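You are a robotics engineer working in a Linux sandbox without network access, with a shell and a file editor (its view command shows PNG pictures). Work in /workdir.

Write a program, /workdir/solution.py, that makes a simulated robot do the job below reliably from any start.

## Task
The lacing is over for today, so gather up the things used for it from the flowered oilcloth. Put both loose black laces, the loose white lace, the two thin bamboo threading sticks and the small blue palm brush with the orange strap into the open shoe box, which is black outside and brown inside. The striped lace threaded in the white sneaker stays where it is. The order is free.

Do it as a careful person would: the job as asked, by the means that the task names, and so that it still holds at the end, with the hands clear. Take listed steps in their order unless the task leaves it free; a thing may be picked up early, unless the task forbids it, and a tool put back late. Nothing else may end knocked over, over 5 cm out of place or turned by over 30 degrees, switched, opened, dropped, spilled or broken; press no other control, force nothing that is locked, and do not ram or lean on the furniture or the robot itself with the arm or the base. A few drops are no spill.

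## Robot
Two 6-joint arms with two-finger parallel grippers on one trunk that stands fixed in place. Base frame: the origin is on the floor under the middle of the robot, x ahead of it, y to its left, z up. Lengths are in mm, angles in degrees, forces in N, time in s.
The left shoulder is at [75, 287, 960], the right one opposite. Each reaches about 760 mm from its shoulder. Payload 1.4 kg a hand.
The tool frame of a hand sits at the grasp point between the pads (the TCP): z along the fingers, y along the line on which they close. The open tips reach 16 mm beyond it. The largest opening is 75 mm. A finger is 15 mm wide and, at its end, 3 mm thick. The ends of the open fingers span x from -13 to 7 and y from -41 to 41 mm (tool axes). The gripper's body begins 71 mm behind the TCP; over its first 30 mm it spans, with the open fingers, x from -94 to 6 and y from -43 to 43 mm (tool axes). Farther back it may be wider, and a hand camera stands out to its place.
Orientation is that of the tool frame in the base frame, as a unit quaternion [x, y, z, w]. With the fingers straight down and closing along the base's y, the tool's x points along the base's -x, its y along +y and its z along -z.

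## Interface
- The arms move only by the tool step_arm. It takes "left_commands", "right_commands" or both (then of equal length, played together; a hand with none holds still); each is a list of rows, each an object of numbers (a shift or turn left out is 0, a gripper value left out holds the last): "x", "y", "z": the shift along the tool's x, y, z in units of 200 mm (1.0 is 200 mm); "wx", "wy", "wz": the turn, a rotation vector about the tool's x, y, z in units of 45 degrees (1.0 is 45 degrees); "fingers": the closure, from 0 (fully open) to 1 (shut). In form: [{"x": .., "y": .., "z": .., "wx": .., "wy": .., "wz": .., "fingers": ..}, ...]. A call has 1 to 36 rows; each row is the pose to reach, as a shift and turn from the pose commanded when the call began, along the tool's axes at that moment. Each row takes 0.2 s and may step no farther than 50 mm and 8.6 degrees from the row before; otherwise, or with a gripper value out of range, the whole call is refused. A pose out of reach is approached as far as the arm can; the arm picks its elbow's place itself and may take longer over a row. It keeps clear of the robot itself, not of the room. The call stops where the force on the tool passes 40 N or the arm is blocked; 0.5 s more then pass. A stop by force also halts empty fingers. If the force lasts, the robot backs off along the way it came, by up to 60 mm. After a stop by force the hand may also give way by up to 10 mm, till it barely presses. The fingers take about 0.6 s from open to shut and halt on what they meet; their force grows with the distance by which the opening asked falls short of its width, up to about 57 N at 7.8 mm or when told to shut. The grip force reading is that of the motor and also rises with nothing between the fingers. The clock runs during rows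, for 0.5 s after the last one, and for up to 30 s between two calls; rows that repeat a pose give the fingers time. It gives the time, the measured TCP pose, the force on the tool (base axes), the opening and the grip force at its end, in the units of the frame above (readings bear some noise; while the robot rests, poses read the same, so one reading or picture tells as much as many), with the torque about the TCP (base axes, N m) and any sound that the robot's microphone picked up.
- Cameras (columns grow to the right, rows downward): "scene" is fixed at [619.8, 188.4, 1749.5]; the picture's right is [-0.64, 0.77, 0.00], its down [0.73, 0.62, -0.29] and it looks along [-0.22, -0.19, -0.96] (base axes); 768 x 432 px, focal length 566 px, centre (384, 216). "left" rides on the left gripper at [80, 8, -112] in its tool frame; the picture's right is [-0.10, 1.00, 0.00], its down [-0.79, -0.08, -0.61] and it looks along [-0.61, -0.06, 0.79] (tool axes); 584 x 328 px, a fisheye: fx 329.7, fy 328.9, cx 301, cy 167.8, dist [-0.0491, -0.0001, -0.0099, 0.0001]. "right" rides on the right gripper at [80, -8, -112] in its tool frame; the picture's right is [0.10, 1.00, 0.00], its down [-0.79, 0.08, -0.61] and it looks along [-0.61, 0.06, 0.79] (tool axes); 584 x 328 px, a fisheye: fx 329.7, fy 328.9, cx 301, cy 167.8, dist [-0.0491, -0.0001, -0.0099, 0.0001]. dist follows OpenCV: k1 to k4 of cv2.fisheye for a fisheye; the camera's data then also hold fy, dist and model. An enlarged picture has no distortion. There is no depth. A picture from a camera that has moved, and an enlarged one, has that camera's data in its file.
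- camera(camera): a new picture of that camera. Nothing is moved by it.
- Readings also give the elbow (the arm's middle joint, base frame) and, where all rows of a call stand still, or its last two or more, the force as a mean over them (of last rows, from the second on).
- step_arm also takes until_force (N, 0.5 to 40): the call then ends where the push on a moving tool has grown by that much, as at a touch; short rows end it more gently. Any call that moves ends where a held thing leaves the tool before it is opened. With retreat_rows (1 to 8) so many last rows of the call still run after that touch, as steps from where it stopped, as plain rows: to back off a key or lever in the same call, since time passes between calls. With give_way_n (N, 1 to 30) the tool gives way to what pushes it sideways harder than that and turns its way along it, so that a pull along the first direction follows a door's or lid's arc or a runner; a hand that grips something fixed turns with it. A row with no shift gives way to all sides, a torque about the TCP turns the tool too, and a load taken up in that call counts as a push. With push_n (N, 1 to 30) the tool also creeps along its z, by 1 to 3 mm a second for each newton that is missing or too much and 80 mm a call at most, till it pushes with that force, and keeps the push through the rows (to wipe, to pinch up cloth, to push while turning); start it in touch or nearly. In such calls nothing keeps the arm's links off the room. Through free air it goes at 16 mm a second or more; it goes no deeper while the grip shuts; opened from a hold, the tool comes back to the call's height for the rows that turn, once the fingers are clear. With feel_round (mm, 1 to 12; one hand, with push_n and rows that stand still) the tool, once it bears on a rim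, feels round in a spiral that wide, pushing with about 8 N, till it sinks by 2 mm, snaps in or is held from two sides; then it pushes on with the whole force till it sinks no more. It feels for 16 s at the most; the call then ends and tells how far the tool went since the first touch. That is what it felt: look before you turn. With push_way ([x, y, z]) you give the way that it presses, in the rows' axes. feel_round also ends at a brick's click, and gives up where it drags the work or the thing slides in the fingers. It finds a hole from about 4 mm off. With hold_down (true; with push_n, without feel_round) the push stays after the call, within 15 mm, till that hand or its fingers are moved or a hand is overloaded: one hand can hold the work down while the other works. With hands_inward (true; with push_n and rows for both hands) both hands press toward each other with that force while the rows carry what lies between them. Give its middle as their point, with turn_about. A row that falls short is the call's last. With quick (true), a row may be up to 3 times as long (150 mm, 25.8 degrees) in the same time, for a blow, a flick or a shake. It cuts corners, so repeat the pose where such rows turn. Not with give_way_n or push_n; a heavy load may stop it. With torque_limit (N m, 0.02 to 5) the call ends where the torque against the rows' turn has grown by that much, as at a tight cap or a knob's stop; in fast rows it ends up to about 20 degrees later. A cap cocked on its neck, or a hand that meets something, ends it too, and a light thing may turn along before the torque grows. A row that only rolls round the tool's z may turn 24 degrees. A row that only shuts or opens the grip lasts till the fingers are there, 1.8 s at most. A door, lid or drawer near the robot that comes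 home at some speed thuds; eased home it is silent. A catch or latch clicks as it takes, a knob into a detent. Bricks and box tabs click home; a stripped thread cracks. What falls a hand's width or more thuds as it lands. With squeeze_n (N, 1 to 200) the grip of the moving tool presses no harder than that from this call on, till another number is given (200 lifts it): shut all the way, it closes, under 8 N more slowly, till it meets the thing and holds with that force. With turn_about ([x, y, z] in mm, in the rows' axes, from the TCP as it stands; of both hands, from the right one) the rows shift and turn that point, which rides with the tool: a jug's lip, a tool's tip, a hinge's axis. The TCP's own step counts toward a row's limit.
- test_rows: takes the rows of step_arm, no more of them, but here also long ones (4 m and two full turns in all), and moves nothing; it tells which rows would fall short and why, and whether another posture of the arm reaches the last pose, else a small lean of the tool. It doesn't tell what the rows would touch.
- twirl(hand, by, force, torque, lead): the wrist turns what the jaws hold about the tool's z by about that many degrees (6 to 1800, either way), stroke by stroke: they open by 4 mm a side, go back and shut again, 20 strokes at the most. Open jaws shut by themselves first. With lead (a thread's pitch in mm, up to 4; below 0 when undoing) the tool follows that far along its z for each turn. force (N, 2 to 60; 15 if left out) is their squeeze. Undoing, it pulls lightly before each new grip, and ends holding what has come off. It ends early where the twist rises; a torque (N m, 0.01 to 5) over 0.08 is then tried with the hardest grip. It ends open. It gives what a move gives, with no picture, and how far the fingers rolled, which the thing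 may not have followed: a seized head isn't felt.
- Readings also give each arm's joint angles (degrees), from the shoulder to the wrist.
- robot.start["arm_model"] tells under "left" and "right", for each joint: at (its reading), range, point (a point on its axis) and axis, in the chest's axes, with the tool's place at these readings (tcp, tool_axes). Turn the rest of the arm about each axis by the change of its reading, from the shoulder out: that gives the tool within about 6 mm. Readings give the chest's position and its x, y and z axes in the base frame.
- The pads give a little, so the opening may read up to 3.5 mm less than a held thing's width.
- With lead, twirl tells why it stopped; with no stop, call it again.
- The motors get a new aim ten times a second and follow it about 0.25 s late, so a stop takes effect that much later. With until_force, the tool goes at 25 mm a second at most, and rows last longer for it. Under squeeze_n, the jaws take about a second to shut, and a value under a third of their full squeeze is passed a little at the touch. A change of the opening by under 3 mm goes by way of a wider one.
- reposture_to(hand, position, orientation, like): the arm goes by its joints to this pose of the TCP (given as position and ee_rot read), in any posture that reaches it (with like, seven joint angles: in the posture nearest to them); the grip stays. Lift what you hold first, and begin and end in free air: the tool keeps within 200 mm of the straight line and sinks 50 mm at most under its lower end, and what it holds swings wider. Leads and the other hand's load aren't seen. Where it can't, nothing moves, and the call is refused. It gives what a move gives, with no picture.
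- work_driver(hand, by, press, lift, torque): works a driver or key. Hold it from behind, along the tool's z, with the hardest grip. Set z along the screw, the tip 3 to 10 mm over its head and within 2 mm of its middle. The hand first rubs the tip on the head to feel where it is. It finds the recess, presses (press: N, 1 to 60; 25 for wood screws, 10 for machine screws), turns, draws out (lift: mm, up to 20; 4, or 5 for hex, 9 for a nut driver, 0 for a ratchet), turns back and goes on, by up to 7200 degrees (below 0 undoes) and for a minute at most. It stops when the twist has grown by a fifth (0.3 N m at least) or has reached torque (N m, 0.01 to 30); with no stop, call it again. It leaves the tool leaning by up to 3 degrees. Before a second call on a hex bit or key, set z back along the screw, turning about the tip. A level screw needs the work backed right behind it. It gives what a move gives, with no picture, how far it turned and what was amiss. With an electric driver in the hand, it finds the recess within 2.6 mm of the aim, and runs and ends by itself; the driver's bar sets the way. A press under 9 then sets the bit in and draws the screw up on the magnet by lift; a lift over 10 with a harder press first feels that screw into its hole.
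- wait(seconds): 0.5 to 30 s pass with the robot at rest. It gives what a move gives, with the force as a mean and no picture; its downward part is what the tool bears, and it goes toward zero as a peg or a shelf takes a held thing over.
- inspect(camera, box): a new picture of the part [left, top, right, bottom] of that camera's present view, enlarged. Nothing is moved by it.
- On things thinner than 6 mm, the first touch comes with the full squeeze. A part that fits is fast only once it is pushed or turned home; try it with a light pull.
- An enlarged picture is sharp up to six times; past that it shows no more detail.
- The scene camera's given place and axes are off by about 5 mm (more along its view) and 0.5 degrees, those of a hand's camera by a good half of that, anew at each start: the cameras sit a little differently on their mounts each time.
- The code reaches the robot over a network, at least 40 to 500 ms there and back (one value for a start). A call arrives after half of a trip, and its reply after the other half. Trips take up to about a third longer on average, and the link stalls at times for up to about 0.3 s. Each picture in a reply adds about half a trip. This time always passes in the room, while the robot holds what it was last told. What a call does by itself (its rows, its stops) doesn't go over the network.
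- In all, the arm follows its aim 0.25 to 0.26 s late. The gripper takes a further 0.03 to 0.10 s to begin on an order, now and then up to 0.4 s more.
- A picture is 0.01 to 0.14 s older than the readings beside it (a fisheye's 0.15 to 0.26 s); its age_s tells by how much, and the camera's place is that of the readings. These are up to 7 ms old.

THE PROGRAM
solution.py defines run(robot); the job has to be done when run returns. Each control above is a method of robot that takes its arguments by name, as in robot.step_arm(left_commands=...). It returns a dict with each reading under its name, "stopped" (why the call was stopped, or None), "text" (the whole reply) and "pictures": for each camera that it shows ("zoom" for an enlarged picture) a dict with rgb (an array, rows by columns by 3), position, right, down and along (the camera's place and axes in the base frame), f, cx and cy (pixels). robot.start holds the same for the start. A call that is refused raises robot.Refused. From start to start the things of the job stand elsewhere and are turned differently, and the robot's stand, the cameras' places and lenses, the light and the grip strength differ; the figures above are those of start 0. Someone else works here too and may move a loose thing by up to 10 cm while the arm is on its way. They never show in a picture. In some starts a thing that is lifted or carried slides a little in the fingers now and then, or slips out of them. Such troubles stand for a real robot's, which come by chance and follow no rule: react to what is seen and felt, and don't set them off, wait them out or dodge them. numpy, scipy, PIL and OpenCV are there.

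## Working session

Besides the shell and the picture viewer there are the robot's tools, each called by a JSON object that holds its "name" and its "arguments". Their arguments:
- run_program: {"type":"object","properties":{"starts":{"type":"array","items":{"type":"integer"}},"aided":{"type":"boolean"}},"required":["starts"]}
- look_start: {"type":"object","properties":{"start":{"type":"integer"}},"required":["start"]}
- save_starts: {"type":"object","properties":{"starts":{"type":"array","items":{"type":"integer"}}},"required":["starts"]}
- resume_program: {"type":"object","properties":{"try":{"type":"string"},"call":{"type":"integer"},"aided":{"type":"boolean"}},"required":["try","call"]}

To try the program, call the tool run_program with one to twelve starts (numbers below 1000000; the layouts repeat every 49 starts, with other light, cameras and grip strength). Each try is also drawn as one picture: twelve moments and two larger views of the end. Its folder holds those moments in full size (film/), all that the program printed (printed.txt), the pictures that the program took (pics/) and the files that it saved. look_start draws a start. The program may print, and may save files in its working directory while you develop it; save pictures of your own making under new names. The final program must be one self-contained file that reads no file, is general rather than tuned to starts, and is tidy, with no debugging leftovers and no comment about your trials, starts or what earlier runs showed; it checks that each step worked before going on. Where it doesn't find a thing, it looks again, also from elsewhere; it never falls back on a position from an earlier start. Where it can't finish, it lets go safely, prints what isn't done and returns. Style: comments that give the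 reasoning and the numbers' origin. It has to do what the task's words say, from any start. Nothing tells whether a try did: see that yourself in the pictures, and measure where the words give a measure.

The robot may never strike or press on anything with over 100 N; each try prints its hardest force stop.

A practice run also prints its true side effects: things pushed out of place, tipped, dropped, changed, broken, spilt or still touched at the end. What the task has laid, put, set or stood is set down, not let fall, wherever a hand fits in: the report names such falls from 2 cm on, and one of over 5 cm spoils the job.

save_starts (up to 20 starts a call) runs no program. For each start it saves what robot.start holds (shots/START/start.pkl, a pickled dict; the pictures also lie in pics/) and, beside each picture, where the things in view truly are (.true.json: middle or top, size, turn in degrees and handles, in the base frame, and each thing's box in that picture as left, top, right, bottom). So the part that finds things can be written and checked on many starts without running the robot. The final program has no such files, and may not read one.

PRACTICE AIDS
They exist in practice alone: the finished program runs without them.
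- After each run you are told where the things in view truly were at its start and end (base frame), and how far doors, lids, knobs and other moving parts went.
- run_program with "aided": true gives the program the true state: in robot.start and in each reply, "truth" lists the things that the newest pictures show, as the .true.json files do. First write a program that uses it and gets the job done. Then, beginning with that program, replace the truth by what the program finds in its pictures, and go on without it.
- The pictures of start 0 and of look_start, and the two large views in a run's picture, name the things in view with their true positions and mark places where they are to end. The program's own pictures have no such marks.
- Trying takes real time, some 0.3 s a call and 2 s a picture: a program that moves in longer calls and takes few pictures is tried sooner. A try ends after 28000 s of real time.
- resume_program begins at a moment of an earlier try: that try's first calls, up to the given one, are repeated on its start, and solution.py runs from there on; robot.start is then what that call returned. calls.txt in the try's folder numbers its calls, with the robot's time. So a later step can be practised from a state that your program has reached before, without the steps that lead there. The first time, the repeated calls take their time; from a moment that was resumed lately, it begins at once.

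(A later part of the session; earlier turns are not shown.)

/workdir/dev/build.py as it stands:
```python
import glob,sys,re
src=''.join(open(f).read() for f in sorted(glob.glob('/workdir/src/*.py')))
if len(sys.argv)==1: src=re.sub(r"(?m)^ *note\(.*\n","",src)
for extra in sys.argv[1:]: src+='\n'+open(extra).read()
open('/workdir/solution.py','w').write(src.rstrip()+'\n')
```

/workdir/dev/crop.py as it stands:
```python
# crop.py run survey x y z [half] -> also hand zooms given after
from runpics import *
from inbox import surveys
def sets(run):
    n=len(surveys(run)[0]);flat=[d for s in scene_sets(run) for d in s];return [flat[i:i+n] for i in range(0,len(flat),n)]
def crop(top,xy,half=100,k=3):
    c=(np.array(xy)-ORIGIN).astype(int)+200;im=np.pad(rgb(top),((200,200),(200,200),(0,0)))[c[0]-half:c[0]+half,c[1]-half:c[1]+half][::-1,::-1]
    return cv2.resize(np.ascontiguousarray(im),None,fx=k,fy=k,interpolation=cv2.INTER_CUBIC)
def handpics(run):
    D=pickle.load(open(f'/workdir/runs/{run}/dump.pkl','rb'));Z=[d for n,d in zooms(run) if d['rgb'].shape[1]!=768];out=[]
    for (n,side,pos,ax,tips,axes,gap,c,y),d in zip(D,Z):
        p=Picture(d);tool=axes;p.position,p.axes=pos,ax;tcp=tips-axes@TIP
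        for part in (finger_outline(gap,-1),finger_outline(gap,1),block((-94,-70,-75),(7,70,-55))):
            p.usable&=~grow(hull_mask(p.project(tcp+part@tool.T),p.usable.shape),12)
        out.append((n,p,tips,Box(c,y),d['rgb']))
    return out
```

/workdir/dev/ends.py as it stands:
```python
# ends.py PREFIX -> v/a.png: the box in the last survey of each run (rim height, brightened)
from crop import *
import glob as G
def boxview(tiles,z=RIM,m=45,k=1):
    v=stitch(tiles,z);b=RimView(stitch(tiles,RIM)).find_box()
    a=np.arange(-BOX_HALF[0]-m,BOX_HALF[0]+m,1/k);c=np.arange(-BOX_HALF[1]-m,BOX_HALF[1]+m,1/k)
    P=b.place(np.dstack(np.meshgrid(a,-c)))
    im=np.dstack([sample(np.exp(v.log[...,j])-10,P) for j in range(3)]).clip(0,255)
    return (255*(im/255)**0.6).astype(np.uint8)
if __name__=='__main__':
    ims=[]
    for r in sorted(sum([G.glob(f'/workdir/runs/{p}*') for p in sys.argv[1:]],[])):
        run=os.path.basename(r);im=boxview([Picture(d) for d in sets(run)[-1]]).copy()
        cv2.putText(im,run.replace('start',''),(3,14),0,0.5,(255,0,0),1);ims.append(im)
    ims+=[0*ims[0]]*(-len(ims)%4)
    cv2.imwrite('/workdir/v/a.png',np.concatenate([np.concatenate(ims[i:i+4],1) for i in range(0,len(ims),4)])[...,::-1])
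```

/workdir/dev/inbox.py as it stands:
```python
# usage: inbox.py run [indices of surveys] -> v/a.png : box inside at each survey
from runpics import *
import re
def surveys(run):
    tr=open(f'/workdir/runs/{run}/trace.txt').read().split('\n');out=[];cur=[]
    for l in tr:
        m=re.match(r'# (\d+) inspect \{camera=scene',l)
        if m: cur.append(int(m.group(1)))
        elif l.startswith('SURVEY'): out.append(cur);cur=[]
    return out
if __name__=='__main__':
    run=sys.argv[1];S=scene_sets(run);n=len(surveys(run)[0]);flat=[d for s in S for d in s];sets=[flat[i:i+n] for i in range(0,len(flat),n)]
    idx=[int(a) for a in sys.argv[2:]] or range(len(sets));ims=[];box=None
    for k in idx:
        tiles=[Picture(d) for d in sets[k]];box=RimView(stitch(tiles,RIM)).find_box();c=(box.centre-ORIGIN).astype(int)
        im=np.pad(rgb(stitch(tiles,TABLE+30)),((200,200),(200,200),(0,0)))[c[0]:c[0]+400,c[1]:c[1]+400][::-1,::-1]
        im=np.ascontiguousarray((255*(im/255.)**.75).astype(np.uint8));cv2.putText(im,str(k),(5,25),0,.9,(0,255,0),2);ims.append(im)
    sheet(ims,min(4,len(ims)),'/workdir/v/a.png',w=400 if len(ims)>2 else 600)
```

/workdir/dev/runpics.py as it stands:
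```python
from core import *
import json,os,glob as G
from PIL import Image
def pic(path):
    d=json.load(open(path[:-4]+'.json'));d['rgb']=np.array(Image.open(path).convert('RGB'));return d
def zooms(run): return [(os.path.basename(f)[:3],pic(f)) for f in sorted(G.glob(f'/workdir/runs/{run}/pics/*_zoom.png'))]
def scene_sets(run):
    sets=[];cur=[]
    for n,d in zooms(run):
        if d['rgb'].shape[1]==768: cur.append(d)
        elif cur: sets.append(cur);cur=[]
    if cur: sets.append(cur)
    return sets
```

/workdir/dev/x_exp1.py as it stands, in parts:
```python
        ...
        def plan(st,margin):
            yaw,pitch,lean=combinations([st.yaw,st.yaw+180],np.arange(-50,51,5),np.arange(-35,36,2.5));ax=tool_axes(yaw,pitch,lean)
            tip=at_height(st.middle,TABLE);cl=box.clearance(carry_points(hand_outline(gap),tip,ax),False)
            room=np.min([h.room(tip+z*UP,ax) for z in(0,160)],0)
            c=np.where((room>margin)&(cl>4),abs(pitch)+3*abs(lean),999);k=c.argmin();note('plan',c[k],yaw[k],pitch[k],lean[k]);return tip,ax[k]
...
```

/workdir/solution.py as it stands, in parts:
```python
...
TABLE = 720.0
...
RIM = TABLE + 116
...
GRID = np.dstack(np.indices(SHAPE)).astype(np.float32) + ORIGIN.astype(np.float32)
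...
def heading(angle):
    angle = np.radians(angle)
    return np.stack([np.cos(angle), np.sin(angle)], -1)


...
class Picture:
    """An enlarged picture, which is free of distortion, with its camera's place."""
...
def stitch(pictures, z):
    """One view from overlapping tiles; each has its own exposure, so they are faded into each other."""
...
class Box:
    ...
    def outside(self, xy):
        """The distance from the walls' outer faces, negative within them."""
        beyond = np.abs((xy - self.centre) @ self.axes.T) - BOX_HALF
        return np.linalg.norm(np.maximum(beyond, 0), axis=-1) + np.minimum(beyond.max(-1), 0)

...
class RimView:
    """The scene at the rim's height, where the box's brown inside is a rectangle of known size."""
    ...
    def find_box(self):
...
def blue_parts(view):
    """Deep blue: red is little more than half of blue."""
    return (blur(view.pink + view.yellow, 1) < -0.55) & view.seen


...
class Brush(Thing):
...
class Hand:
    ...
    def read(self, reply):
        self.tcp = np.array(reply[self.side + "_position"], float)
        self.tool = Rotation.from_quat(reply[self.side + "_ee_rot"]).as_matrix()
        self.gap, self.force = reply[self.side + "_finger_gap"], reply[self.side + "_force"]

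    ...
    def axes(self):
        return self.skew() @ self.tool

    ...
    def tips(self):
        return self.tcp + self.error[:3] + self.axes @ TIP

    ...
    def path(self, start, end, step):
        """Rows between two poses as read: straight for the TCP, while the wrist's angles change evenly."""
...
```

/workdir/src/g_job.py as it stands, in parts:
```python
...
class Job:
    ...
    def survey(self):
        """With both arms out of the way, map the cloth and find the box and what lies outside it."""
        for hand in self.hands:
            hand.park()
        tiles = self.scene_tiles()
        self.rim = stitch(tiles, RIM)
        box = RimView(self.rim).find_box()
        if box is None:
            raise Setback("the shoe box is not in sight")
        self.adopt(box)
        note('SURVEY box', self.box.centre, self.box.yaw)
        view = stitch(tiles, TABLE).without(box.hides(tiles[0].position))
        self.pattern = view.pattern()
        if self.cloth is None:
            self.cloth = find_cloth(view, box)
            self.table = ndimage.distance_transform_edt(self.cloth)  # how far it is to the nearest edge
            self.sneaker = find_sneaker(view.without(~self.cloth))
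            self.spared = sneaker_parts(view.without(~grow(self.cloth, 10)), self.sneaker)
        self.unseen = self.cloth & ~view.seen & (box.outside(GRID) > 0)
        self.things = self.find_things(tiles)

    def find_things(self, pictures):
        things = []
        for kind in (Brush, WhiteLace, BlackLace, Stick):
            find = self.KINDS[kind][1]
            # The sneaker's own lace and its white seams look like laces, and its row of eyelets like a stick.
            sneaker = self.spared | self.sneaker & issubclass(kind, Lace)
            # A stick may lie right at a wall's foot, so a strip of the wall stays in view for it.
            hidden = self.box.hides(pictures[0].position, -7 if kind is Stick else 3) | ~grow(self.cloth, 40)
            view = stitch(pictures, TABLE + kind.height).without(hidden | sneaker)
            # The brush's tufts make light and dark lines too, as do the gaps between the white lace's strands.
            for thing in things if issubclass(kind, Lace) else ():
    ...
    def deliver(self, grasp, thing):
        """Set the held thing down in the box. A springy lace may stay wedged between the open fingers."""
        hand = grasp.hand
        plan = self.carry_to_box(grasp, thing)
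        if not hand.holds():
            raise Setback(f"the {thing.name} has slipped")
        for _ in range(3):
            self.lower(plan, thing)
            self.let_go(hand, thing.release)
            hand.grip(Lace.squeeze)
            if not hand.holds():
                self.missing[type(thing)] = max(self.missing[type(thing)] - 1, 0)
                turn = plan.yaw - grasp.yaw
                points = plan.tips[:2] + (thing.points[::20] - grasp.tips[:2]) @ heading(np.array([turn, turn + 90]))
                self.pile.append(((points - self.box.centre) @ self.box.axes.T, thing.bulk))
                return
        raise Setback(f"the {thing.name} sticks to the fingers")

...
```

{"name": "run_program", "arguments": {"starts": [133,151,152,153,154,155,156,157,158,159,160,161]}}

```text
start 133: the program ran to its end; ended at 510 s after 340 calls; force stops 0; side effects: none; picture: runs/032_start133/film.png
truly, at the start (base frame, mm): black lace middle [370.0, 271.0, 725.0]; shoe box middle [415.0, 10.0, 778.0], turned -180.0 degrees; black lace middle [495.0, 275.0, 725.0]; bamboo lacing stick middle [361.0, -148.0, 722.0], turned -34.0 degrees; short bamboo stick middle [355.0, 163.0, 722.0], turned 156.0 degrees; white lace middle [369.0, -252.0, 727.0]; blue palm brush middle [572.0, -284.0, 735.0], turned -19.0 degrees
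truly, at the end (base frame, mm): black lace middle [339.0, 18.0, 734.0]; shoe box middle [415.0, 10.0, 778.0], turned -180.0 degrees; black lace middle [359.0, -19.0, 741.0]; bamboo lacing stick middle [389.0, 98.0, 726.0], turned -2.0 degrees; short bamboo stick middle [417.0, -38.0, 726.0], turned 169.0 degrees; white lace middle [341.0, -2.0, 730.0]; blue palm brush middle [445.0, 12.0, 738.0], turned 0.0 degrees
All six things are in the box.

start 151: the program ran to its end; ended at 637 s after 398 calls; force stops 0; side effects: none; picture: runs/032_start151/film.png
truly, at the start (base frame, mm): black lace middle [370.0, 271.0, 725.0]; shoe box middle [414.0, 4.0, 778.0], turned 95.0 degrees; black lace middle [495.0, 275.0, 725.0]; bamboo lacing stick middle [445.0, -194.0, 722.0], turned -9.0 degrees; short bamboo stick middle [380.0, 175.0, 722.0], turned -180.0 degrees; white lace middle [369.0, -253.0, 727.0]; blue palm brush middle [444.0, -290.0, 734.0], turned 81.0 degrees
truly, at the end (base frame, mm): black lace middle [417.0, 81.0, 732.0]; shoe box middle [414.0, 4.0, 778.0], turned 94.0 degrees; black lace middle [400.0, 50.0, 737.0]; bamboo lacing stick middle [400.0, 0.0, 726.0], turned -70.0 degrees; short bamboo stick middle [444.0, 33.0, 737.0], turned 74.0 degrees; white lace middle [412.0, 41.0, 730.0]; blue palm brush middle [389.0, -59.0, 740.0], turned 6.0 degrees
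All six things are in the box.

start 152: the program ran to its end; ended at 857 s after 424 calls; force stops 0; side effects: none; picture: runs/032_start152/film.png
truly, at the start (base frame, mm): black lace middle [370.0, 221.0, 725.0]; shoe box middle [415.0, -40.0, 778.0], turned -180.0 degrees; black lace middle [495.0, 225.0, 725.0]; bamboo lacing stick middle [484.0, -258.0, 722.0], turned -180.0 degrees; short bamboo stick middle [424.0, 84.0, 722.0], turned -180.0 degrees; white lace middle [369.0, -302.0, 727.0]; blue palm brush middle [503.0, -350.0, 734.0], turned 80.0 degrees
truly, at the end (base frame, mm): black lace middle [424.0, -11.0, 733.0]; shoe box middle [415.0, -43.0, 778.0], turned 180.0 degrees; black lace middle [419.0, -9.0, 734.0]; bamboo lacing stick middle [381.0, -70.0, 733.0], turned 176.0 degrees; short bamboo stick middle [379.0, -17.0, 739.0], turned -166.0 degrees; white lace middle [441.0, -53.0, 731.0]; blue palm brush middle [439.0, -104.0, 738.0], turned 7.0 degrees
Trying again: the right arm stopped: stopped in row 30 (right hand): the held thing left the tool; the commanded pose is now the measured one.
Not known to be in the box: 1 x blue palm brush

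start 153: the program ran to its end; ended at 614 s after 379 calls; force stops 0; side effects: none; picture: runs/032_start153/film.png
truly, at the start (base frame, mm): black lace middle [370.0, 271.0, 725.0]; shoe box middle [428.0, 15.0, 778.0], turned -162.0 degrees; black lace middle [495.0, 275.0, 725.0]; bamboo lacing stick middle [456.0, -177.0, 722.0], turned 6.0 degrees; short bamboo stick middle [412.0, 168.0, 722.0], turned 175.0 degrees; white lace middle [369.0, -253.0, 727.0]; blue palm brush middle [462.0, -255.0, 734.0], turned 83.0 degrees
truly, at the end (base frame, mm): black lace middle [489.0, 32.0, 733.0]; shoe box middle [428.0, 15.0, 778.0], turned -162.0 degrees; black lace middle [491.0, 47.0, 737.0]; bamboo lacing stick middle [465.0, -14.0, 741.0], turned 10.0 degrees; short bamboo stick middle [468.0, 51.0, 738.0], turned -171.0 degrees; white lace middle [412.0, 51.0, 730.0]; blue palm brush middle [382.0, -35.0, 738.0], turned 107.0 degrees
Trying again: the bamboo stick has been moved.
All six things are in the box.

start 154: the program ran to its end; ended at 566 s after 394 calls; force stops 0; side effects: none; picture: runs/032_start154/film.png
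truly, at the start (base frame, mm): black lace middle [420.0, 271.0, 725.0]; shoe box middle [480.0, -6.0, 778.0], turned 174.0 degrees; black lace middle [545.0, 275.0, 725.0]; bamboo lacing stick middle [582.0, -125.0, 722.0], turned 4.0 degrees; short bamboo stick middle [443.0, 160.0, 722.0], turned 147.0 degrees; white lace middle [419.0, -252.0, 727.0]; blue palm brush middle [518.0, -223.0, 734.0], turned -164.0 degrees
truly, at the end (base frame, mm): black lace middle [518.0, -4.0, 734.0]; shoe box middle [480.0, -5.0, 778.0], turned 175.0 degrees; black lace middle [531.0, -27.0, 737.0]; bamboo lacing stick middle [524.0, -40.0, 742.0], turned 1.0 degrees; short bamboo stick middle [541.0, 35.0, 726.0], turned 172.0 degrees; white lace middle [536.0, 4.0, 730.0]; blue palm brush middle [429.0, -33.0, 738.0], turned -95.0 degrees
All six things are in the box.

start 155: the program ran to its end; ended at 693 s after 387 calls; force stops 0; side effects: none; picture: runs/032_start155/film.png
truly, at the start (base frame, mm): black lace middle [420.0, 271.0, 725.0]; shoe box middle [505.0, 27.0, 778.0], turned 177.0 degrees; black lace middle [545.0, 275.0, 725.0]; bamboo lacing stick middle [523.0, -121.0, 722.0], turned 11.0 degrees; short bamboo stick middle [430.0, 175.0, 722.0], turned -180.0 degrees; white lace middle [419.0, -253.0, 727.0]; blue palm brush middle [571.0, -226.0, 734.0], turned -104.0 degrees
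truly, at the end (base frame, mm): black lace middle [581.0, 31.0, 734.0]; shoe box middle [505.0, 26.0, 778.0], turned 177.0 degrees; black lace middle [574.0, 28.0, 737.0]; bamboo lacing stick middle [559.0, 92.0, 726.0], turned 5.0 degrees; short bamboo stick middle [405.0, 7.0, 726.0], turned -129.0 degrees; white lace middle [566.0, 2.0, 731.0]; blue palm brush middle [466.0, -4.0, 738.0], turned 104.0 degrees
Trying again: the right hand's camera does not find the cloth's print.
All six things are in the box.

start 156: the program ran to its end; ended at 649 s after 404 calls; force stops 0; side effects: none; picture: runs/032_start156/film.png
truly, at the start (base frame, mm): black lace middle [420.0, 221.0, 725.0]; shoe box middle [498.0, -70.0, 778.0], turned -1.0 degrees; black lace middle [545.0, 225.0, 725.0]; bamboo lacing stick middle [422.0, -189.0, 722.0], turned 11.0 degrees; short bamboo stick middle [386.0, 109.0, 722.0], turned 151.0 degrees; white lace middle [419.0, -302.0, 727.0]; blue palm brush middle [509.0, -348.0, 734.0], turned -73.0 degrees
truly, at the end (base frame, mm): black lace middle [567.0, -58.0, 732.0]; shoe box middle [498.0, -70.0, 778.0], turned -1.0 degrees; black lace middle [536.0, -44.0, 733.0]; bamboo lacing stick middle [540.0, -40.0, 738.0], turned 16.0 degrees; short bamboo stick middle [465.0, -66.0, 726.0], turned -35.0 degrees; white lace middle [554.0, -99.0, 730.0]; blue palm brush middle [438.0, -99.0, 738.0], turned -89.0 degrees
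Trying again: the bamboo stick has been moved.
Trying again: the left arm stopped: short of its goal.
All six things are in the box.

start 157: the program ran to its end; ended at 640 s after 383 calls; force stops 0; side effects: none; picture: runs/032_start157/film.png
truly, at the start (base frame, mm): black lace middle [420.0, 271.0, 725.0]; shoe box middle [504.0, -13.0, 778.0], turned 6.0 degrees; black lace middle [545.0, 275.0, 725.0]; bamboo lacing stick middle [464.0, -150.0, 722.0], turned -5.0 degrees; short bamboo stick middle [460.0, 155.0, 722.0], turned -20.0 degrees; white lace middle [419.0, -253.0, 727.0]; blue palm brush middle [493.0, -255.0, 734.0], turned -85.0 degrees
truly, at the end (base frame, mm): black lace middle [543.0, 34.0, 730.0]; shoe box middle [504.0, 17.0, 778.0], turned 5.0 degrees; black lace middle [523.0, 64.0, 731.0]; bamboo lacing stick middle [522.0, 5.0, 733.0], turned 146.0 degrees; short bamboo stick middle [524.0, 49.0, 739.0], turned 39.0 degrees; white lace middle [404.0, 44.0, 731.0]; blue palm brush middle [447.0, -28.0, 738.0], turned -85.0 degrees
Trying again: the box has been moved.
All six things are in the box.

start 158: the program ran to its end; ended at 564 s after 357 calls; force stops 0; side effects: none; picture: runs/032_start158/film.png
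truly, at the start (base frame, mm): black lace middle [420.0, 321.0, 725.0]; shoe box middle [490.0, 35.0, 778.0], turned -167.0 degrees; black lace middle [545.0, 325.0, 725.0]; bamboo lacing stick middle [466.0, -138.0, 722.0], turned -10.0 degrees; short bamboo stick middle [544.0, 201.0, 722.0], turned -4.0 degrees; white lace middle [419.0, -202.0, 727.0]; blue palm brush middle [672.0, -238.0, 734.0], turned 89.0 degrees
truly, at the end (base frame, mm): black lace middle [564.0, 37.0, 733.0]; shoe box middle [490.0, 35.0, 778.0], turned -167.0 degrees; black lace middle [558.0, 45.0, 740.0]; bamboo lacing stick middle [482.0, 16.0, 726.0], turned 144.0 degrees; short bamboo stick middle [518.0, 88.0, 726.0], turned 34.0 degrees; white lace middle [527.0, 25.0, 730.0]; blue palm brush middle [451.0, -2.0, 738.0], turned -63.0 degrees
All six things are in the box.

start 159: the program ran to its end; ended at 653 s after 352 calls; force stops 0; side effects: none; picture: runs/032_start159/film.png
truly, at the start (base frame, mm): black lace middle [320.0, 321.0, 725.0]; shoe box middle [393.0, 44.0, 778.0], turned 177.0 degrees; black lace middle [445.0, 325.0, 725.0]; bamboo lacing stick middle [339.0, -115.0, 722.0], turned -7.0 degrees; short bamboo stick middle [319.0, 194.0, 722.0], turned 162.0 degrees; white lace middle [319.0, -202.0, 727.0]; blue palm brush middle [508.0, -129.0, 735.0], turned -48.0 degrees
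truly, at the end (base frame, mm): black lace middle [442.0, 64.0, 733.0]; shoe box middle [393.0, 44.0, 778.0], turned 177.0 degrees; black lace middle [460.0, 21.0, 736.0]; bamboo lacing stick middle [423.0, 106.0, 726.0], turned -14.0 degrees; short bamboo stick middle [457.0, 11.0, 735.0], turned 176.0 degrees; white lace middle [441.0, 47.0, 730.0]; blue palm brush middle [357.0, 40.0, 738.0], turned -6.0 degrees
All six things are in the box.

start 160: the program ran to its end; ended at 923 s after 426 calls; force stops 0; side effects: none; picture: runs/032_start160/film.png
truly, at the start (base frame, mm): black lace middle [320.0, 221.0, 725.0]; shoe box middle [395.0, -39.0, 778.0], turned 94.0 degrees; black lace middle [445.0, 225.0, 725.0]; bamboo lacing stick middle [360.0, -215.0, 722.0], turned -180.0 degrees; short bamboo stick middle [330.0, 125.0, 722.0], turned -180.0 degrees; white lace middle [319.0, -302.0, 727.0]; blue palm brush middle [421.0, -347.0, 734.0], turned 57.0 degrees
truly, at the end (base frame, mm): black lace middle [421.0, 41.0, 732.0]; shoe box middle [395.0, -39.0, 778.0], turned 94.0 degrees; black lace middle [360.0, 33.0, 740.0]; bamboo lacing stick middle [443.0, 9.0, 735.0], turned -88.0 degrees; short bamboo stick middle [356.0, 56.0, 744.0], turned 124.0 degrees; white lace middle [371.0, 67.0, 730.0]; blue palm brush middle [394.0, -59.0, 738.0], turned 93.0 degrees
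All six things are in the box.

start 161: the program ran to its end; ended at 614 s after 357 calls; force stops 0; side effects: none; picture: runs/032_start161/film.png
truly, at the start (base frame, mm): black lace middle [320.0, 221.0, 725.0]; shoe box middle [376.0, -55.0, 778.0], turned -175.0 degrees; black lace middle [445.0, 225.0, 725.0]; bamboo lacing stick middle [381.0, -303.0, 722.0], turned -90.0 degrees; short bamboo stick middle [350.0, 127.0, 722.0], turned 32.0 degrees; white lace middle [319.0, -302.0, 727.0]; blue palm brush middle [487.0, -273.0, 734.0], turned 154.0 degrees
truly, at the end (base frame, mm): black lace middle [435.0, -23.0, 738.0]; shoe box middle [376.0, -55.0, 778.0], turned -175.0 degrees; black lace middle [453.0, -55.0, 743.0]; bamboo lacing stick middle [420.0, -5.0, 726.0], turned -174.0 degrees; short bamboo stick middle [287.0, -91.0, 737.0], turned 51.0 degrees; white lace middle [448.0, -35.0, 731.0]; blue palm brush middle [361.0, -61.0, 738.0], turned -174.0 degrees
All six things are in the box.
```

```bash
cd /workdir/dev && python3 ends.py 032; python3 - <<'E'
import cv2
im=cv2.imread('/workdir/v/a.png');cv2.imwrite('/workdir/v/a.png',cv2.resize(im,None,fx=.75,fy=.75,interpolation=cv2.INTER_AREA))
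E
cd ..; grep -v 'inspect\|^~' runs/032_start152/trace.txt | grep -B8 -A1 'SETBACK' | cut -c1-135; echo; grep -v 'inspect\|^~' runs/032_start157/trace.txt | grep -B16 -A1 'SETBACK' | cut -c1-135; grep SURVEY runs/032_start157/trace.txt | tr '\n' ' '
```

```text
# 30 t=46.5 r 1 d [0.1 0.1 2.5] -> (500.8 -350.1 737.1) F (-5.1 0.4 3.4) gap 74.8 0 
# 31 t=47.3 r 1 d [0.1 0.1 2.5] -> (500.8 -350 736.7) F (-8.4 0.4 5.3) gap 74.8 0.2 
  down True [ 502.8 -356.3  719.5] [ 503.  -356.5  720. ] 718.83
# 32 t=49.1 r 5 d [0. 0. 0.] -> (503.9 -350.3 737) F (-3.1 -0.1 5) gap 47.7 57.1 {squeeze_n=200}
  placing {hand=right tips=[442.  -49.2 723. ] gap=75 cost=2.4 yaw=360.67 pitch=0 lean=0 floor=723}
# 33 t=53.0 r 16 d [  -6.4   -9.5 -177.2] -> (500.9 -350.5 894) F (-0.3 -0.3 -2.9) gap 47.7 57.2 
# 34 t=59.9 r 30 d [-284.   130.8    4. ] -> (441.7 -46 906.8) F (2.1 0.6 2) gap 0 43 
! 34 stopped in row 30 (right hand): the held thing left the tool; the commanded pose is now the measured one (heard: thud stopped in r
SETBACK the right arm stopped: stopped in row 30 (right hand): the held thing left the tool; the commanded pose is now the measured one
# 35 t=60.9 r 2 d [ -0.8   0.5 -11.4] -> (439.8 -47.2 916.7) F (-3.4 -1.7 -1.4) gap 0 43.5 

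# 1 t=6.4 l 29 d [ 70.  336.5  10.5] -> (186.4 426.5 1015.4) F (-0.7 -2.1 -1) gap 75 0.1 
# 2 t=11.9 r 24 d [ 104.2 -267.8   10. ] -> (188.5 -426.5 1015.3) F (0.7 1.7 0.2) gap 75 0.1 
SURVEY box [516.9  -1.4] 5.99
  things ((blue palm brush [ 508.  -242.4] 3582 True 83 0) (white lace [ 435.4 -238.7] 1752 True 0 0) (black lace [548.1 274.7] 3274 Tr
FETCH bamboo stick [ 476.5 -137.4] {hand=right tips=[ 476.5 -137.4  720. ] gap=18 cost=30 yaw=-4.68 pitch=0 lean=10 floor=722.08} None
# 11 t=25.4 r 22 d [ 17.2 408.   97.7] -> (478.2 -141.3 920.6) F (1 -0.6 1.6) gap 17.6 0 
# 12 t=27.2 r 5 d [ 0.  -5.2 29.5] -> (476.1 -142.2 884.8) F (3.7 1.5 1.4) gap 17.6 0.1 
  located [ 8.8  5.7  1.2  1.   2.3 -2.7] tips [ 483.6 -133.4  870.3]
# 14 t=29.4 r 2 d [ 7.3 -5.9  8.3] -> (467.6 -144.2 872.6) F (8.6 1.7 1.1) gap 17.6 0.1 
# 15 camera {camera=scene}
  box 0.43 (0.88 [-1.1 28.6])
SETBACK the box has been moved
# 16 t=31.6 r 5 d [  0.2   6.  -37.6] -> (467.5 -144.4 911.7) F (-2.8 -0.8 -3.1) gap 17.6 0.1 
SURVEY box [516.9  -1.4] 5.99 SURVEY box [516.5  29.1] 5.96 SURVEY box [516.5  29.1] 5.96 SURVEY box [516.4  29. ] 5.96 SURVEY box [516.4  29. ] 5.96 SURVEY box [516.4  29. ] 5.97 SURVEY box [516.4  29. ] 5.97 SURVEY box [516.3  29.1] 5.95 
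```

View /workdir/v/a.png

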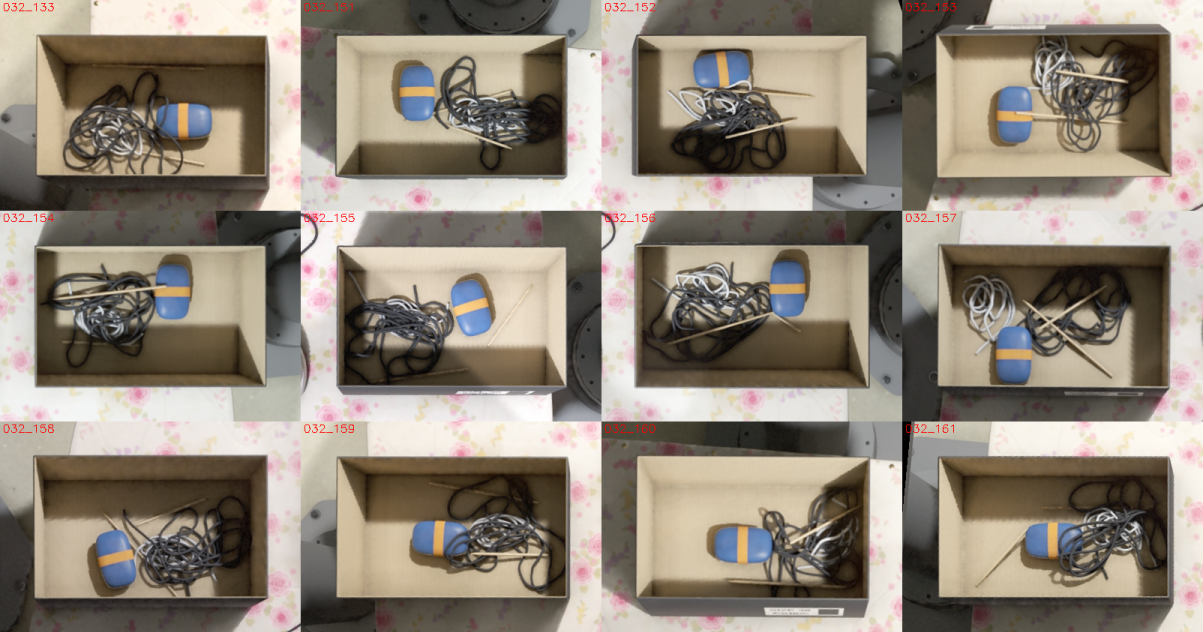

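```bash
cd /workdir && python3 - <<'E'
def sub(f,a,b,n=1):
    s=open(f).read(); assert s.count(a)==n,(f,a,s.count(a)); open(f,'w').write(s.replace(a,b))
f='src/g_job.py'
sub(f,'''        self.things = self.find_things(tiles)

''','''        self.things = self.find_things(tiles)
        # A brush that has slipped may have landed in the box, where its blue shows.
        blue, eye = GRID[blue_parts(self.rim) & (box.outside(GRID) < 0)], self.rim.eye
        if self.missing[Brush] and len(blue) > 500:
            self.count_in(Brush, eye[:2] + (blue - eye[:2]) * (eye[2] - TABLE - Brush.height) / (eye[2] - RIM))

    def count_in(self, kind, points):
        """One more of this kind lies in the box, at these points."""
        self.missing[kind] = max(self.missing[kind] - 1, 0)
        self.pile.append(((points[::20] - self.box.centre) @ self.box.axes.T, kind.bulk))

''')
sub(f,'''                self.missing[type(thing)] = max(self.missing[type(thing)] - 1, 0)
                turn = plan.yaw - grasp.yaw
                points = plan.tips[:2] + (thing.points[::20] - grasp.tips[:2]) @ heading(np.array([turn, turn + 90]))
                self.pile.append(((points - self.box.centre) @ self.box.axes.T, thing.bulk))
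                return
''','''                turn = heading(plan.yaw - grasp.yaw + np.array([0, 90]))
                self.count_in(type(thing), plan.tips[:2] + (thing.points - grasp.tips[:2]) @ turn)
                return
''')
E
cd dev && cat > t43.py <<'E'
from crop import *
import core
core.note=lambda *a:None
import glob as G
for run in ['032_start152']+[os.path.basename(r) for r in sorted(G.glob('/workdir/runs/03[01]_*'))]:
    S=sets(run);o=[]
    for k in (0,1,-1):
        v=stitch([Picture(d) for d in S[k]],RIM);b=RimView(v).find_box();blue=GRID[blue_parts(v)&(b.outside(GRID)<0)];o.append(len(blue))
        if run.endswith('152') and k==1: print((v.eye[:2]+(blue-v.eye[:2])*(v.eye[2]-739)/(v.eye[2]-RIM)).mean(0),b.centre)
    print(run[4:],o,end='; ')
E
python3 t43.py; echo; OMP_NUM_THREADS=1 python3 fake.py 3 | cut -c1-150; python3 build.py && python3 -m py_compile ../solution.py && awk 'length>120{print FILENAME": "FNR": "length}' ../solution.py; grep -nE "note\(|open\(|pickle|truth|start ?[0-9]|trial|debug" ../solution.py; wc -l ../solution.py
```

```text
[436.6 -71.3] [412.  -49.4]
start152 [0, 2140, 2029]; start121 [0, 2238, 2175]; start122 [0, 2204, 2042]; start123 [0, 0, 2157]; start124 [0, 2242, 1919]; start125 [0, 2199, 1931]; start126 [0, 2109, 2124]; start127 [0, 1870, 1983]; start128 [0, 2143, 2135]; start129 [0, 1700, 1598]; start130 [0, 0, 1110]; start131 [0, 0, 2058]; start132 [0, 0, 2169]; start121 [0, 2240, 2267]; start124 [0, 2233, 2035]; start129 [0, 0, 1610]; start133 [0, 1635, 1466]; start134 [0, 2037, 1858]; start135 [0, 1899, 1645]; start136 [0, 2066, 1210]; start137 [0, 0, 2114]; start147 [0, 1095, 865]; start148 [0, 2113, 2139]; start149 [0, 2132, 1640]; start150 [0, 0, 1331]; 
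 3 | blue  c68 p-35 l2 >c56 z732 | black c38 p0 l0 >c23 z726 top1236 | black c38 p0 l0 >c31 z726 top1236 | bambo c0 p0 l0 >c31 z725 | short RAKE | tai
1516 ../solution.py
```

```bash
cd /workdir && python3 - <<'E'
import ast,re,collections
src=open('solution.py').read();t=ast.parse(src)
words=collections.Counter(re.findall(r'[A-Za-z_]\w*',re.sub(r'#.*','',src)))
for n in ast.walk(t):
    if isinstance(n,(ast.FunctionDef,ast.ClassDef)) and words[n.name]<2 and not n.name.startswith('__'): print('unused def',n.name)
    if isinstance(n,ast.FunctionDef):
        st={x.id for x in ast.walk(n) if isinstance(x,ast.Name) and isinstance(x.ctx,ast.Store)}|{h.name for h in ast.walk(n) if isinstance(h,ast.ExceptHandler) and h.name}
        ld={x.id for x in ast.walk(n) if isinstance(x,ast.Name) and isinstance(x.ctx,ast.Load)}
        for v in st-ld-{'_'}: print('unused var',n.name,v)
for n in t.body:
    if isinstance(n,ast.Assign):
        for x in n.targets:
            if words[x.id]<2: print('unused const',x.id)
print('checked')
E
cp solution.py v/solution_final_candidate.py
```

```text
checked
```

{"name": "run_program", "arguments": {"starts": [162,163,164,40,41,42,43,44,45,46,47,48]}}

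```text
start 162: the program ran to its end; ended at 566 s after 329 calls; force stops 0; side effects: none; picture: runs/033_start162/film.png
truly, at the start (base frame, mm): black lace middle [320.0, 271.0, 725.0]; shoe box middle [383.0, -44.0, 778.0], turned -9.0 degrees; black lace middle [445.0, 275.0, 725.0]; bamboo lacing stick middle [360.0, -165.0, 722.0], turned -180.0 degrees; short bamboo stick middle [358.0, 150.0, 722.0], turned 67.0 degrees; white lace middle [319.0, -253.0, 727.0]; blue palm brush middle [447.0, -231.0, 734.0], turned 166.0 degrees
truly, at the end (base frame, mm): black lace middle [311.0, -14.0, 734.0]; shoe box middle [383.0, -44.0, 778.0], turned -9.0 degrees; black lace middle [313.0, -54.0, 745.0]; bamboo lacing stick middle [418.0, -4.0, 729.0], turned 171.0 degrees; short bamboo stick middle [313.0, 11.0, 732.0], turned -25.0 degrees; white lace middle [299.0, -43.0, 729.0]; blue palm brush middle [408.0, -57.0, 738.0], turned 176.0 degrees
All six things are in the box.

start 163: the program ran to its end; ended at 769 s after 444 calls; force stops 0; side effects: none; picture: runs/033_start163/film.png
truly, at the start (base frame, mm): black lace middle [420.0, 271.0, 725.0]; shoe box middle [524.0, 8.0, 778.0], turned 92.0 degrees; black lace middle [545.0, 275.0, 725.0]; bamboo lacing stick middle [460.0, -165.0, 722.0], turned -180.0 degrees; short bamboo stick middle [430.0, 175.0, 722.0], turned -180.0 degrees; white lace middle [419.0, -252.0, 727.0]; blue palm brush middle [510.0, -284.0, 734.0], turned 69.0 degrees
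truly, at the end (base frame, mm): black lace middle [554.0, 82.0, 731.0]; shoe box middle [524.0, 7.0, 778.0], turned 92.0 degrees; black lace middle [497.0, -62.0, 737.0]; bamboo lacing stick middle [587.0, -14.0, 731.0], turned 92.0 degrees; short bamboo stick middle [558.0, 101.0, 739.0], turned 46.0 degrees; white lace middle [518.0, 85.0, 731.0]; blue palm brush middle [537.0, -9.0, 738.0], turned -80.0 degrees
All six things are in the box.

start 164: the program ran to its end; ended at 685 s after 393 calls; force stops 0; side effects: none; picture: runs/033_start164/film.png
truly, at the start (base frame, mm): black lace middle [420.0, 271.0, 725.0]; shoe box middle [465.0, 10.0, 778.0], turned 180.0 degrees; black lace middle [545.0, 275.0, 725.0]; bamboo lacing stick middle [590.0, -157.0, 722.0], turned 161.0 degrees; short bamboo stick middle [438.0, 184.0, 722.0], turned 6.0 degrees; white lace middle [419.0, -253.0, 727.0]; blue palm brush middle [656.0, -255.0, 734.0], turned -68.0 degrees
truly, at the end (base frame, mm): black lace middle [381.0, -22.0, 734.0]; shoe box middle [465.0, 10.0, 778.0], turned 180.0 degrees; black lace middle [383.0, 23.0, 738.0]; bamboo lacing stick middle [493.0, 6.0, 726.0], turned 175.0 degrees; short bamboo stick middle [506.0, -39.0, 726.0], turned 15.0 degrees; white lace middle [404.0, -31.0, 730.0]; blue palm brush middle [464.0, 47.0, 740.0], turned 97.0 degrees
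Trying again: the bamboo stick has been moved.
All six things are in the box.

start 40: the program ran to its end; ended at 550 s after 345 calls; force stops 0; side effects: none; picture: runs/033_start40/film.png
truly, at the start (base frame, mm): black lace middle [420.0, 271.0, 725.0]; shoe box middle [500.0, -30.0, 778.0], turned 169.0 degrees; black lace middle [545.0, 275.0, 725.0]; bamboo lacing stick middle [466.0, -194.0, 722.0], turned 178.0 degrees; short bamboo stick middle [394.0, 169.0, 722.0], turned -47.0 degrees; white lace middle [419.0, -252.0, 727.0]; blue palm brush middle [599.0, -236.0, 734.0], turned 106.0 degrees
truly, at the end (base frame, mm): black lace middle [544.0, -15.0, 731.0]; shoe box middle [499.0, -29.0, 778.0], turned 170.0 degrees; black lace middle [535.0, -31.0, 734.0]; bamboo lacing stick middle [525.0, 18.0, 726.0], turned 147.0 degrees; short bamboo stick middle [505.0, -71.0, 726.0], turned 17.0 degrees; white lace middle [399.0, 5.0, 730.0]; blue palm brush middle [418.0, -1.0, 747.0], turned 172.0 degrees
All six things are in the box.

start 41: the program ran to its end; ended at 706 s after 348 calls; force stops 0; side effects: none; picture: runs/033_start41/film.png
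truly, at the start (base frame, mm): black lace middle [320.0, 271.0, 725.0]; shoe box middle [392.0, -3.0, 778.0], turned -173.0 degrees; black lace middle [445.0, 275.0, 725.0]; bamboo lacing stick middle [392.0, -164.0, 722.0], turned -2.0 degrees; short bamboo stick middle [309.0, 162.0, 722.0], turned 165.0 degrees; white lace middle [319.0, -252.0, 727.0]; blue palm brush middle [414.0, -304.0, 734.0], turned 151.0 degrees
truly, at the end (base frame, mm): black lace middle [391.0, -31.0, 736.0]; shoe box middle [392.0, -3.0, 778.0], turned -173.0 degrees; black lace middle [436.0, -37.0, 735.0]; bamboo lacing stick middle [380.0, -1.0, 726.0], turned -7.0 degrees; short bamboo stick middle [435.0, 37.0, 726.0], turned 176.0 degrees; white lace middle [340.0, -59.0, 730.0]; blue palm brush middle [333.0, -38.0, 747.0], turned -83.0 degrees
All six things are in the box.

start 42: the program ran to its end; ended at 691 s after 421 calls; force stops 0; side effects: none; picture: runs/033_start42/film.png
truly, at the start (base frame, mm): black lace middle [370.0, 321.0, 725.0]; shoe box middle [470.0, 53.0, 778.0], turned -96.0 degrees; black lace middle [495.0, 325.0, 725.0]; bamboo lacing stick middle [410.0, -115.0, 722.0], turned -180.0 degrees; short bamboo stick middle [304.0, 181.0, 722.0], turned -87.0 degrees; white lace middle [369.0, -202.0, 727.0]; blue palm brush middle [509.0, -248.0, 734.0], turned 81.0 degrees
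truly, at the end (base frame, mm): black lace middle [482.0, 95.0, 733.0]; shoe box middle [470.0, 53.0, 778.0], turned -96.0 degrees; black lace middle [467.0, 88.0, 737.0]; bamboo lacing stick middle [425.0, 70.0, 738.0], turned 117.0 degrees; short bamboo stick middle [502.0, 57.0, 737.0], turned -113.0 degrees; white lace middle [462.0, 87.0, 730.0]; blue palm brush middle [467.0, -38.0, 738.0], turned 85.0 degrees
All six things are in the box.

start 43: the program ran to its end; ended at 547 s after 348 calls; force stops 0; side effects: none; picture: runs/033_start43/film.png
truly, at the start (base frame, mm): black lace middle [320.0, 321.0, 725.0]; shoe box middle [365.0, 60.0, 778.0], turned -180.0 degrees; black lace middle [445.0, 325.0, 725.0]; bamboo lacing stick middle [333.0, -104.0, 722.0], turned 38.0 degrees; short bamboo stick middle [344.0, 187.0, 722.0], turned -4.0 degrees; white lace middle [319.0, -202.0, 727.0]; blue palm brush middle [453.0, -105.0, 734.0], turned 150.0 degrees
truly, at the end (base frame, mm): black lace middle [446.0, 55.0, 732.0]; shoe box middle [365.0, 60.0, 778.0], turned -180.0 degrees; black lace middle [442.0, 47.0, 740.0]; bamboo lacing stick middle [428.0, 100.0, 741.0], turned 30.0 degrees; short bamboo stick middle [419.0, 31.0, 738.0], turned 2.0 degrees; white lace middle [448.0, 73.0, 730.0]; blue palm brush middle [344.0, 65.0, 738.0], turned 161.0 degrees
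All six things are in the box.

start 44: the program ran to its end; ended at 722 s after 426 calls; force stops 0; side effects: none; picture: runs/033_start44/film.png
truly, at the start (base frame, mm): black lace middle [420.0, 221.0, 725.0]; shoe box middle [465.0, -40.0, 778.0], turned -180.0 degrees; black lace middle [545.0, 225.0, 725.0]; bamboo lacing stick middle [501.0, -207.0, 722.0], turned 166.0 degrees; short bamboo stick middle [544.0, 106.0, 722.0], turned 11.0 degrees; white lace middle [419.0, -302.0, 727.0]; blue palm brush middle [600.0, -338.0, 735.0], turned -70.0 degrees
truly, at the end (base frame, mm): black lace middle [509.0, -61.0, 732.0]; shoe box middle [465.0, -40.0, 778.0], turned -180.0 degrees; black lace middle [526.0, -54.0, 738.0]; bamboo lacing stick middle [496.0, -59.0, 756.0], turned 175.0 degrees; short bamboo stick middle [499.0, -23.0, 726.0], turned 1.0 degrees; white lace middle [537.0, -89.0, 731.0]; blue palm brush middle [420.0, -69.0, 738.0], turned -90.0 degrees
Trying again: the bamboo stick has been moved.
All six things are in the box.

start 45: the program ran to its end; ended at 734 s after 348 calls; force stops 0; side effects: none; picture: runs/033_start45/film.png
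truly, at the start (base frame, mm): black lace middle [320.0, 271.0, 725.0]; shoe box middle [405.0, 26.0, 778.0], turned 172.0 degrees; black lace middle [445.0, 275.0, 725.0]; bamboo lacing stick middle [412.0, -112.0, 722.0], turned -175.0 degrees; short bamboo stick middle [406.0, 170.0, 722.0], turned -5.0 degrees; white lace middle [319.0, -253.0, 727.0]; blue palm brush middle [494.0, -189.0, 735.0], turned 4.0 degrees
truly, at the end (base frame, mm): black lace middle [507.0, 32.0, 733.0]; shoe box middle [405.0, 26.0, 778.0], turned 172.0 degrees; black lace middle [508.0, 27.0, 738.0]; bamboo lacing stick middle [428.0, 64.0, 745.0], turned -160.0 degrees; short bamboo stick middle [497.0, 45.0, 738.0], turned -150.0 degrees; white lace middle [501.0, -19.0, 730.0]; blue palm brush middle [389.0, 29.0, 738.0], turned -7.0 degrees
All six things are in the box.

start 46: the program ran to its end; ended at 691 s after 380 calls; force stops 0; side effects: none; picture: runs/033_start46/film.png
truly, at the start (base frame, mm): black lace middle [370.0, 271.0, 725.0]; shoe box middle [424.0, 5.0, 778.0], turned 179.0 degrees; black lace middle [495.0, 275.0, 725.0]; bamboo lacing stick middle [453.0, -148.0, 722.0], turned 27.0 degrees; short bamboo stick middle [358.0, 136.0, 722.0], turned 11.0 degrees; white lace middle [369.0, -253.0, 727.0]; blue palm brush middle [476.0, -301.0, 734.0], turned 66.0 degrees
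truly, at the end (base frame, mm): black lace middle [490.0, 11.0, 733.0]; shoe box middle [424.0, 5.0, 778.0], turned 179.0 degrees; black lace middle [496.0, 46.0, 736.0]; bamboo lacing stick middle [445.0, -49.0, 731.0], turned -25.0 degrees; short bamboo stick middle [393.0, 0.0, 726.0], turned 14.0 degrees; white lace middle [494.0, -8.0, 730.0]; blue palm brush middle [377.0, 46.0, 738.0], turned -62.0 degrees
All six things are in the box.

start 47: the program ran to its end; ended at 549 s after 332 calls; force stops 0; side effects: short bamboo stick was let fall 4 cm into its place; picture: runs/033_start47/film.png
truly, at the start (base frame, mm): black lace middle [370.0, 321.0, 725.0]; shoe box middle [415.0, 60.0, 778.0], turned 180.0 degrees; black lace middle [495.0, 325.0, 725.0]; bamboo lacing stick middle [504.0, -74.0, 722.0], turned 4.0 degrees; short bamboo stick middle [401.0, 188.0, 722.0], turned -14.0 degrees; white lace middle [369.0, -203.0, 727.0]; blue palm brush middle [489.0, -214.0, 734.0], turned 170.0 degrees
truly, at the end (base frame, mm): black lace middle [429.0, 79.0, 735.0]; shoe box middle [415.0, 60.0, 778.0], turned -180.0 degrees; black lace middle [455.0, 54.0, 735.0]; bamboo lacing stick middle [424.0, 1.0, 742.0], turned -16.0 degrees; short bamboo stick middle [504.0, 84.0, 729.0], turned 11.0 degrees; white lace middle [447.0, 22.0, 736.0]; blue palm brush middle [354.0, 30.0, 738.0], turned -90.0 degrees
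All six things are in the box.

start 48: the program ran to its end; ended at 676 s after 363 calls; force stops 0; side effects: none; picture: runs/033_start48/film.png
truly, at the start (base frame, mm): black lace middle [370.0, 221.0, 725.0]; shoe box middle [429.0, -61.0, 778.0], turned -167.0 degrees; black lace middle [495.0, 225.0, 725.0]; bamboo lacing stick middle [496.0, -231.0, 722.0], turned 171.0 degrees; short bamboo stick middle [339.0, 111.0, 722.0], turned 18.0 degrees; white lace middle [369.0, -302.0, 727.0]; blue palm brush middle [551.0, -302.0, 735.0], turned -159.0 degrees
truly, at the end (base frame, mm): black lace middle [498.0, -20.0, 740.0]; shoe box middle [429.0, -61.0, 778.0], turned -167.0 degrees; black lace middle [521.0, -50.0, 749.0]; bamboo lacing stick middle [361.0, -83.0, 726.0], turned -122.0 degrees; short bamboo stick middle [385.0, -124.0, 726.0], turned 41.0 degrees; white lace middle [528.0, -41.0, 730.0]; blue palm brush middle [445.0, -55.0, 738.0], turned -170.0 degrees
All six things are in the box.
```

```bash
cd /workdir/dev; python3 ends.py 033; cat seq.py | head -20; grep -n 'camera\|inspect' ../runs/033_start47/calls.txt | tail -22 | tr '\n' ';' | cut -c1-900; ls ../runs/033_start47/pics | tail -30 | grep png | tr '\n' ' '
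```

```text
# seq.py RUN k0 k1: wide views round the box at surveys k0..k1
from crop import *
run=sys.argv[1];S=sets(run);ims=[];print(len(S))
for k in range(int(sys.argv[2]),min(int(sys.argv[3])+1,len(S))):
    v=stitch([Picture(d) for d in S[k]],RIM);im=rgb(v)[90:490,330:830][::-1,::-1];im=(255*(im/255)**.6).astype(np.uint8).copy();cv2.putText(im,str(k),(5,20),0,.7,(255,0,0),2);ims.append(im)
ims+=[0*ims[0]]*(-len(ims)%3)
cv2.imwrite(sys.argv[4] if len(sys.argv)>4 else '/workdir/v/a.png',np.concatenate([np.concatenate(ims[i:i+3],1) for i in range(0,len(ims),3)])[...,::-1])
249:249 422.8 s inspect;251:251 425.0 s camera;268:268 453.6 s inspect;269:269 453.9 s inspect;270:270 454.1 s inspect;271:271 454.4 s inspect;272:272 454.7 s inspect;273:273 454.9 s inspect;275:275 466.8 s inspect;278:278 478.8 s inspect;280:280 480.9 s camera;282:282 482.9 s inspect;284:284 485.6 s inspect;286:286 487.9 s inspect;300:300 509.7 s inspect;302:302 511.5 s camera;327:327 547.4 s inspect;328:328 547.6 s inspect;329:329 547.9 s inspect;330:330 548.2 s inspect;331:331 548.5 s inspect;332:332 548.8 s inspect;
306_zoom.png 308_zoom.png 312_zoom.png 314_scene.png 316_zoom.png 318_zoom.png 320_zoom.png 335_zoom.png 337_scene.png 363_zoom.png 364_zoom.png 365_zoom.png 366_zoom.png 367_zoom.png 368_zoom.png Traceback (most recent call last):
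  File "/workdir/dev/ends.py", line 13, in <module>
    run=os.path.basename(r);im=boxview([Picture(d) for d in sets(run)[-1]]).copy()
                                                            ~~~~^^^^^
  File "/workdir/dev/crop.py", line 5, in sets
    n=len(surveys(run)[0]);flat=[d for s in scene_sets(run) for d in s];return [flat[i:i+n] for i in range(0,len(flat),n)]
          ~~~~~~~^^^^^
  File "/workdir/dev/inbox.py", line 5, in surveys
    tr=open(f'/workdir/runs/{run}/trace.txt').read().split('\n');out=[];cur=[]
       ~~~~^^^^^^^^^^^^^^^^^^^^^^^^^^^^^^^^^^
FileNotFoundError: [Errno 2] No such file or directory: '/workdir/runs/033_start162/trace.txt'
```

View /workdir/v/a.png

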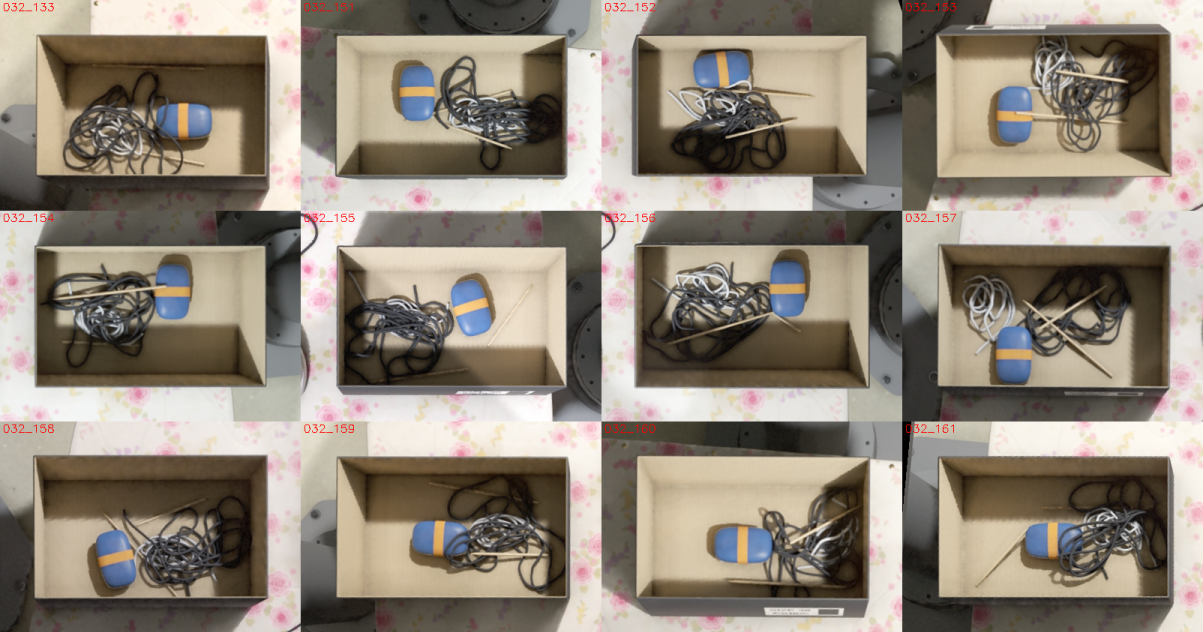

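```bash
cd /workdir/dev && python3 - <<'E'
s=open('crop.py').read()
s=s.replace("n=len(surveys(run)[0]);flat=[d for s in scene_sets(run) for d in s];","ss=scene_sets(run);n=min(map(len,ss));flat=[d for s in ss for d in s];")
open('crop.py','w').write(s)
E
python3 ends.py 033 && cp ../v/a.png ../v/ends033.png; cat > t44.py <<'E'
from ends import *
S=sets('033_start47');print(len(S),len(S[0]))
ims=[boxview([Picture(d) for d in S[k]]) for k in range(1,len(S))]
ims+=[0*ims[0]]*(-len(ims)%3)
cv2.imwrite('/workdir/v/b.png',np.concatenate([np.concatenate(ims[i:i+3],1) for i in range(0,len(ims),3)])[...,::-1])
E
python3 t44.py
```

```text
7 6
```

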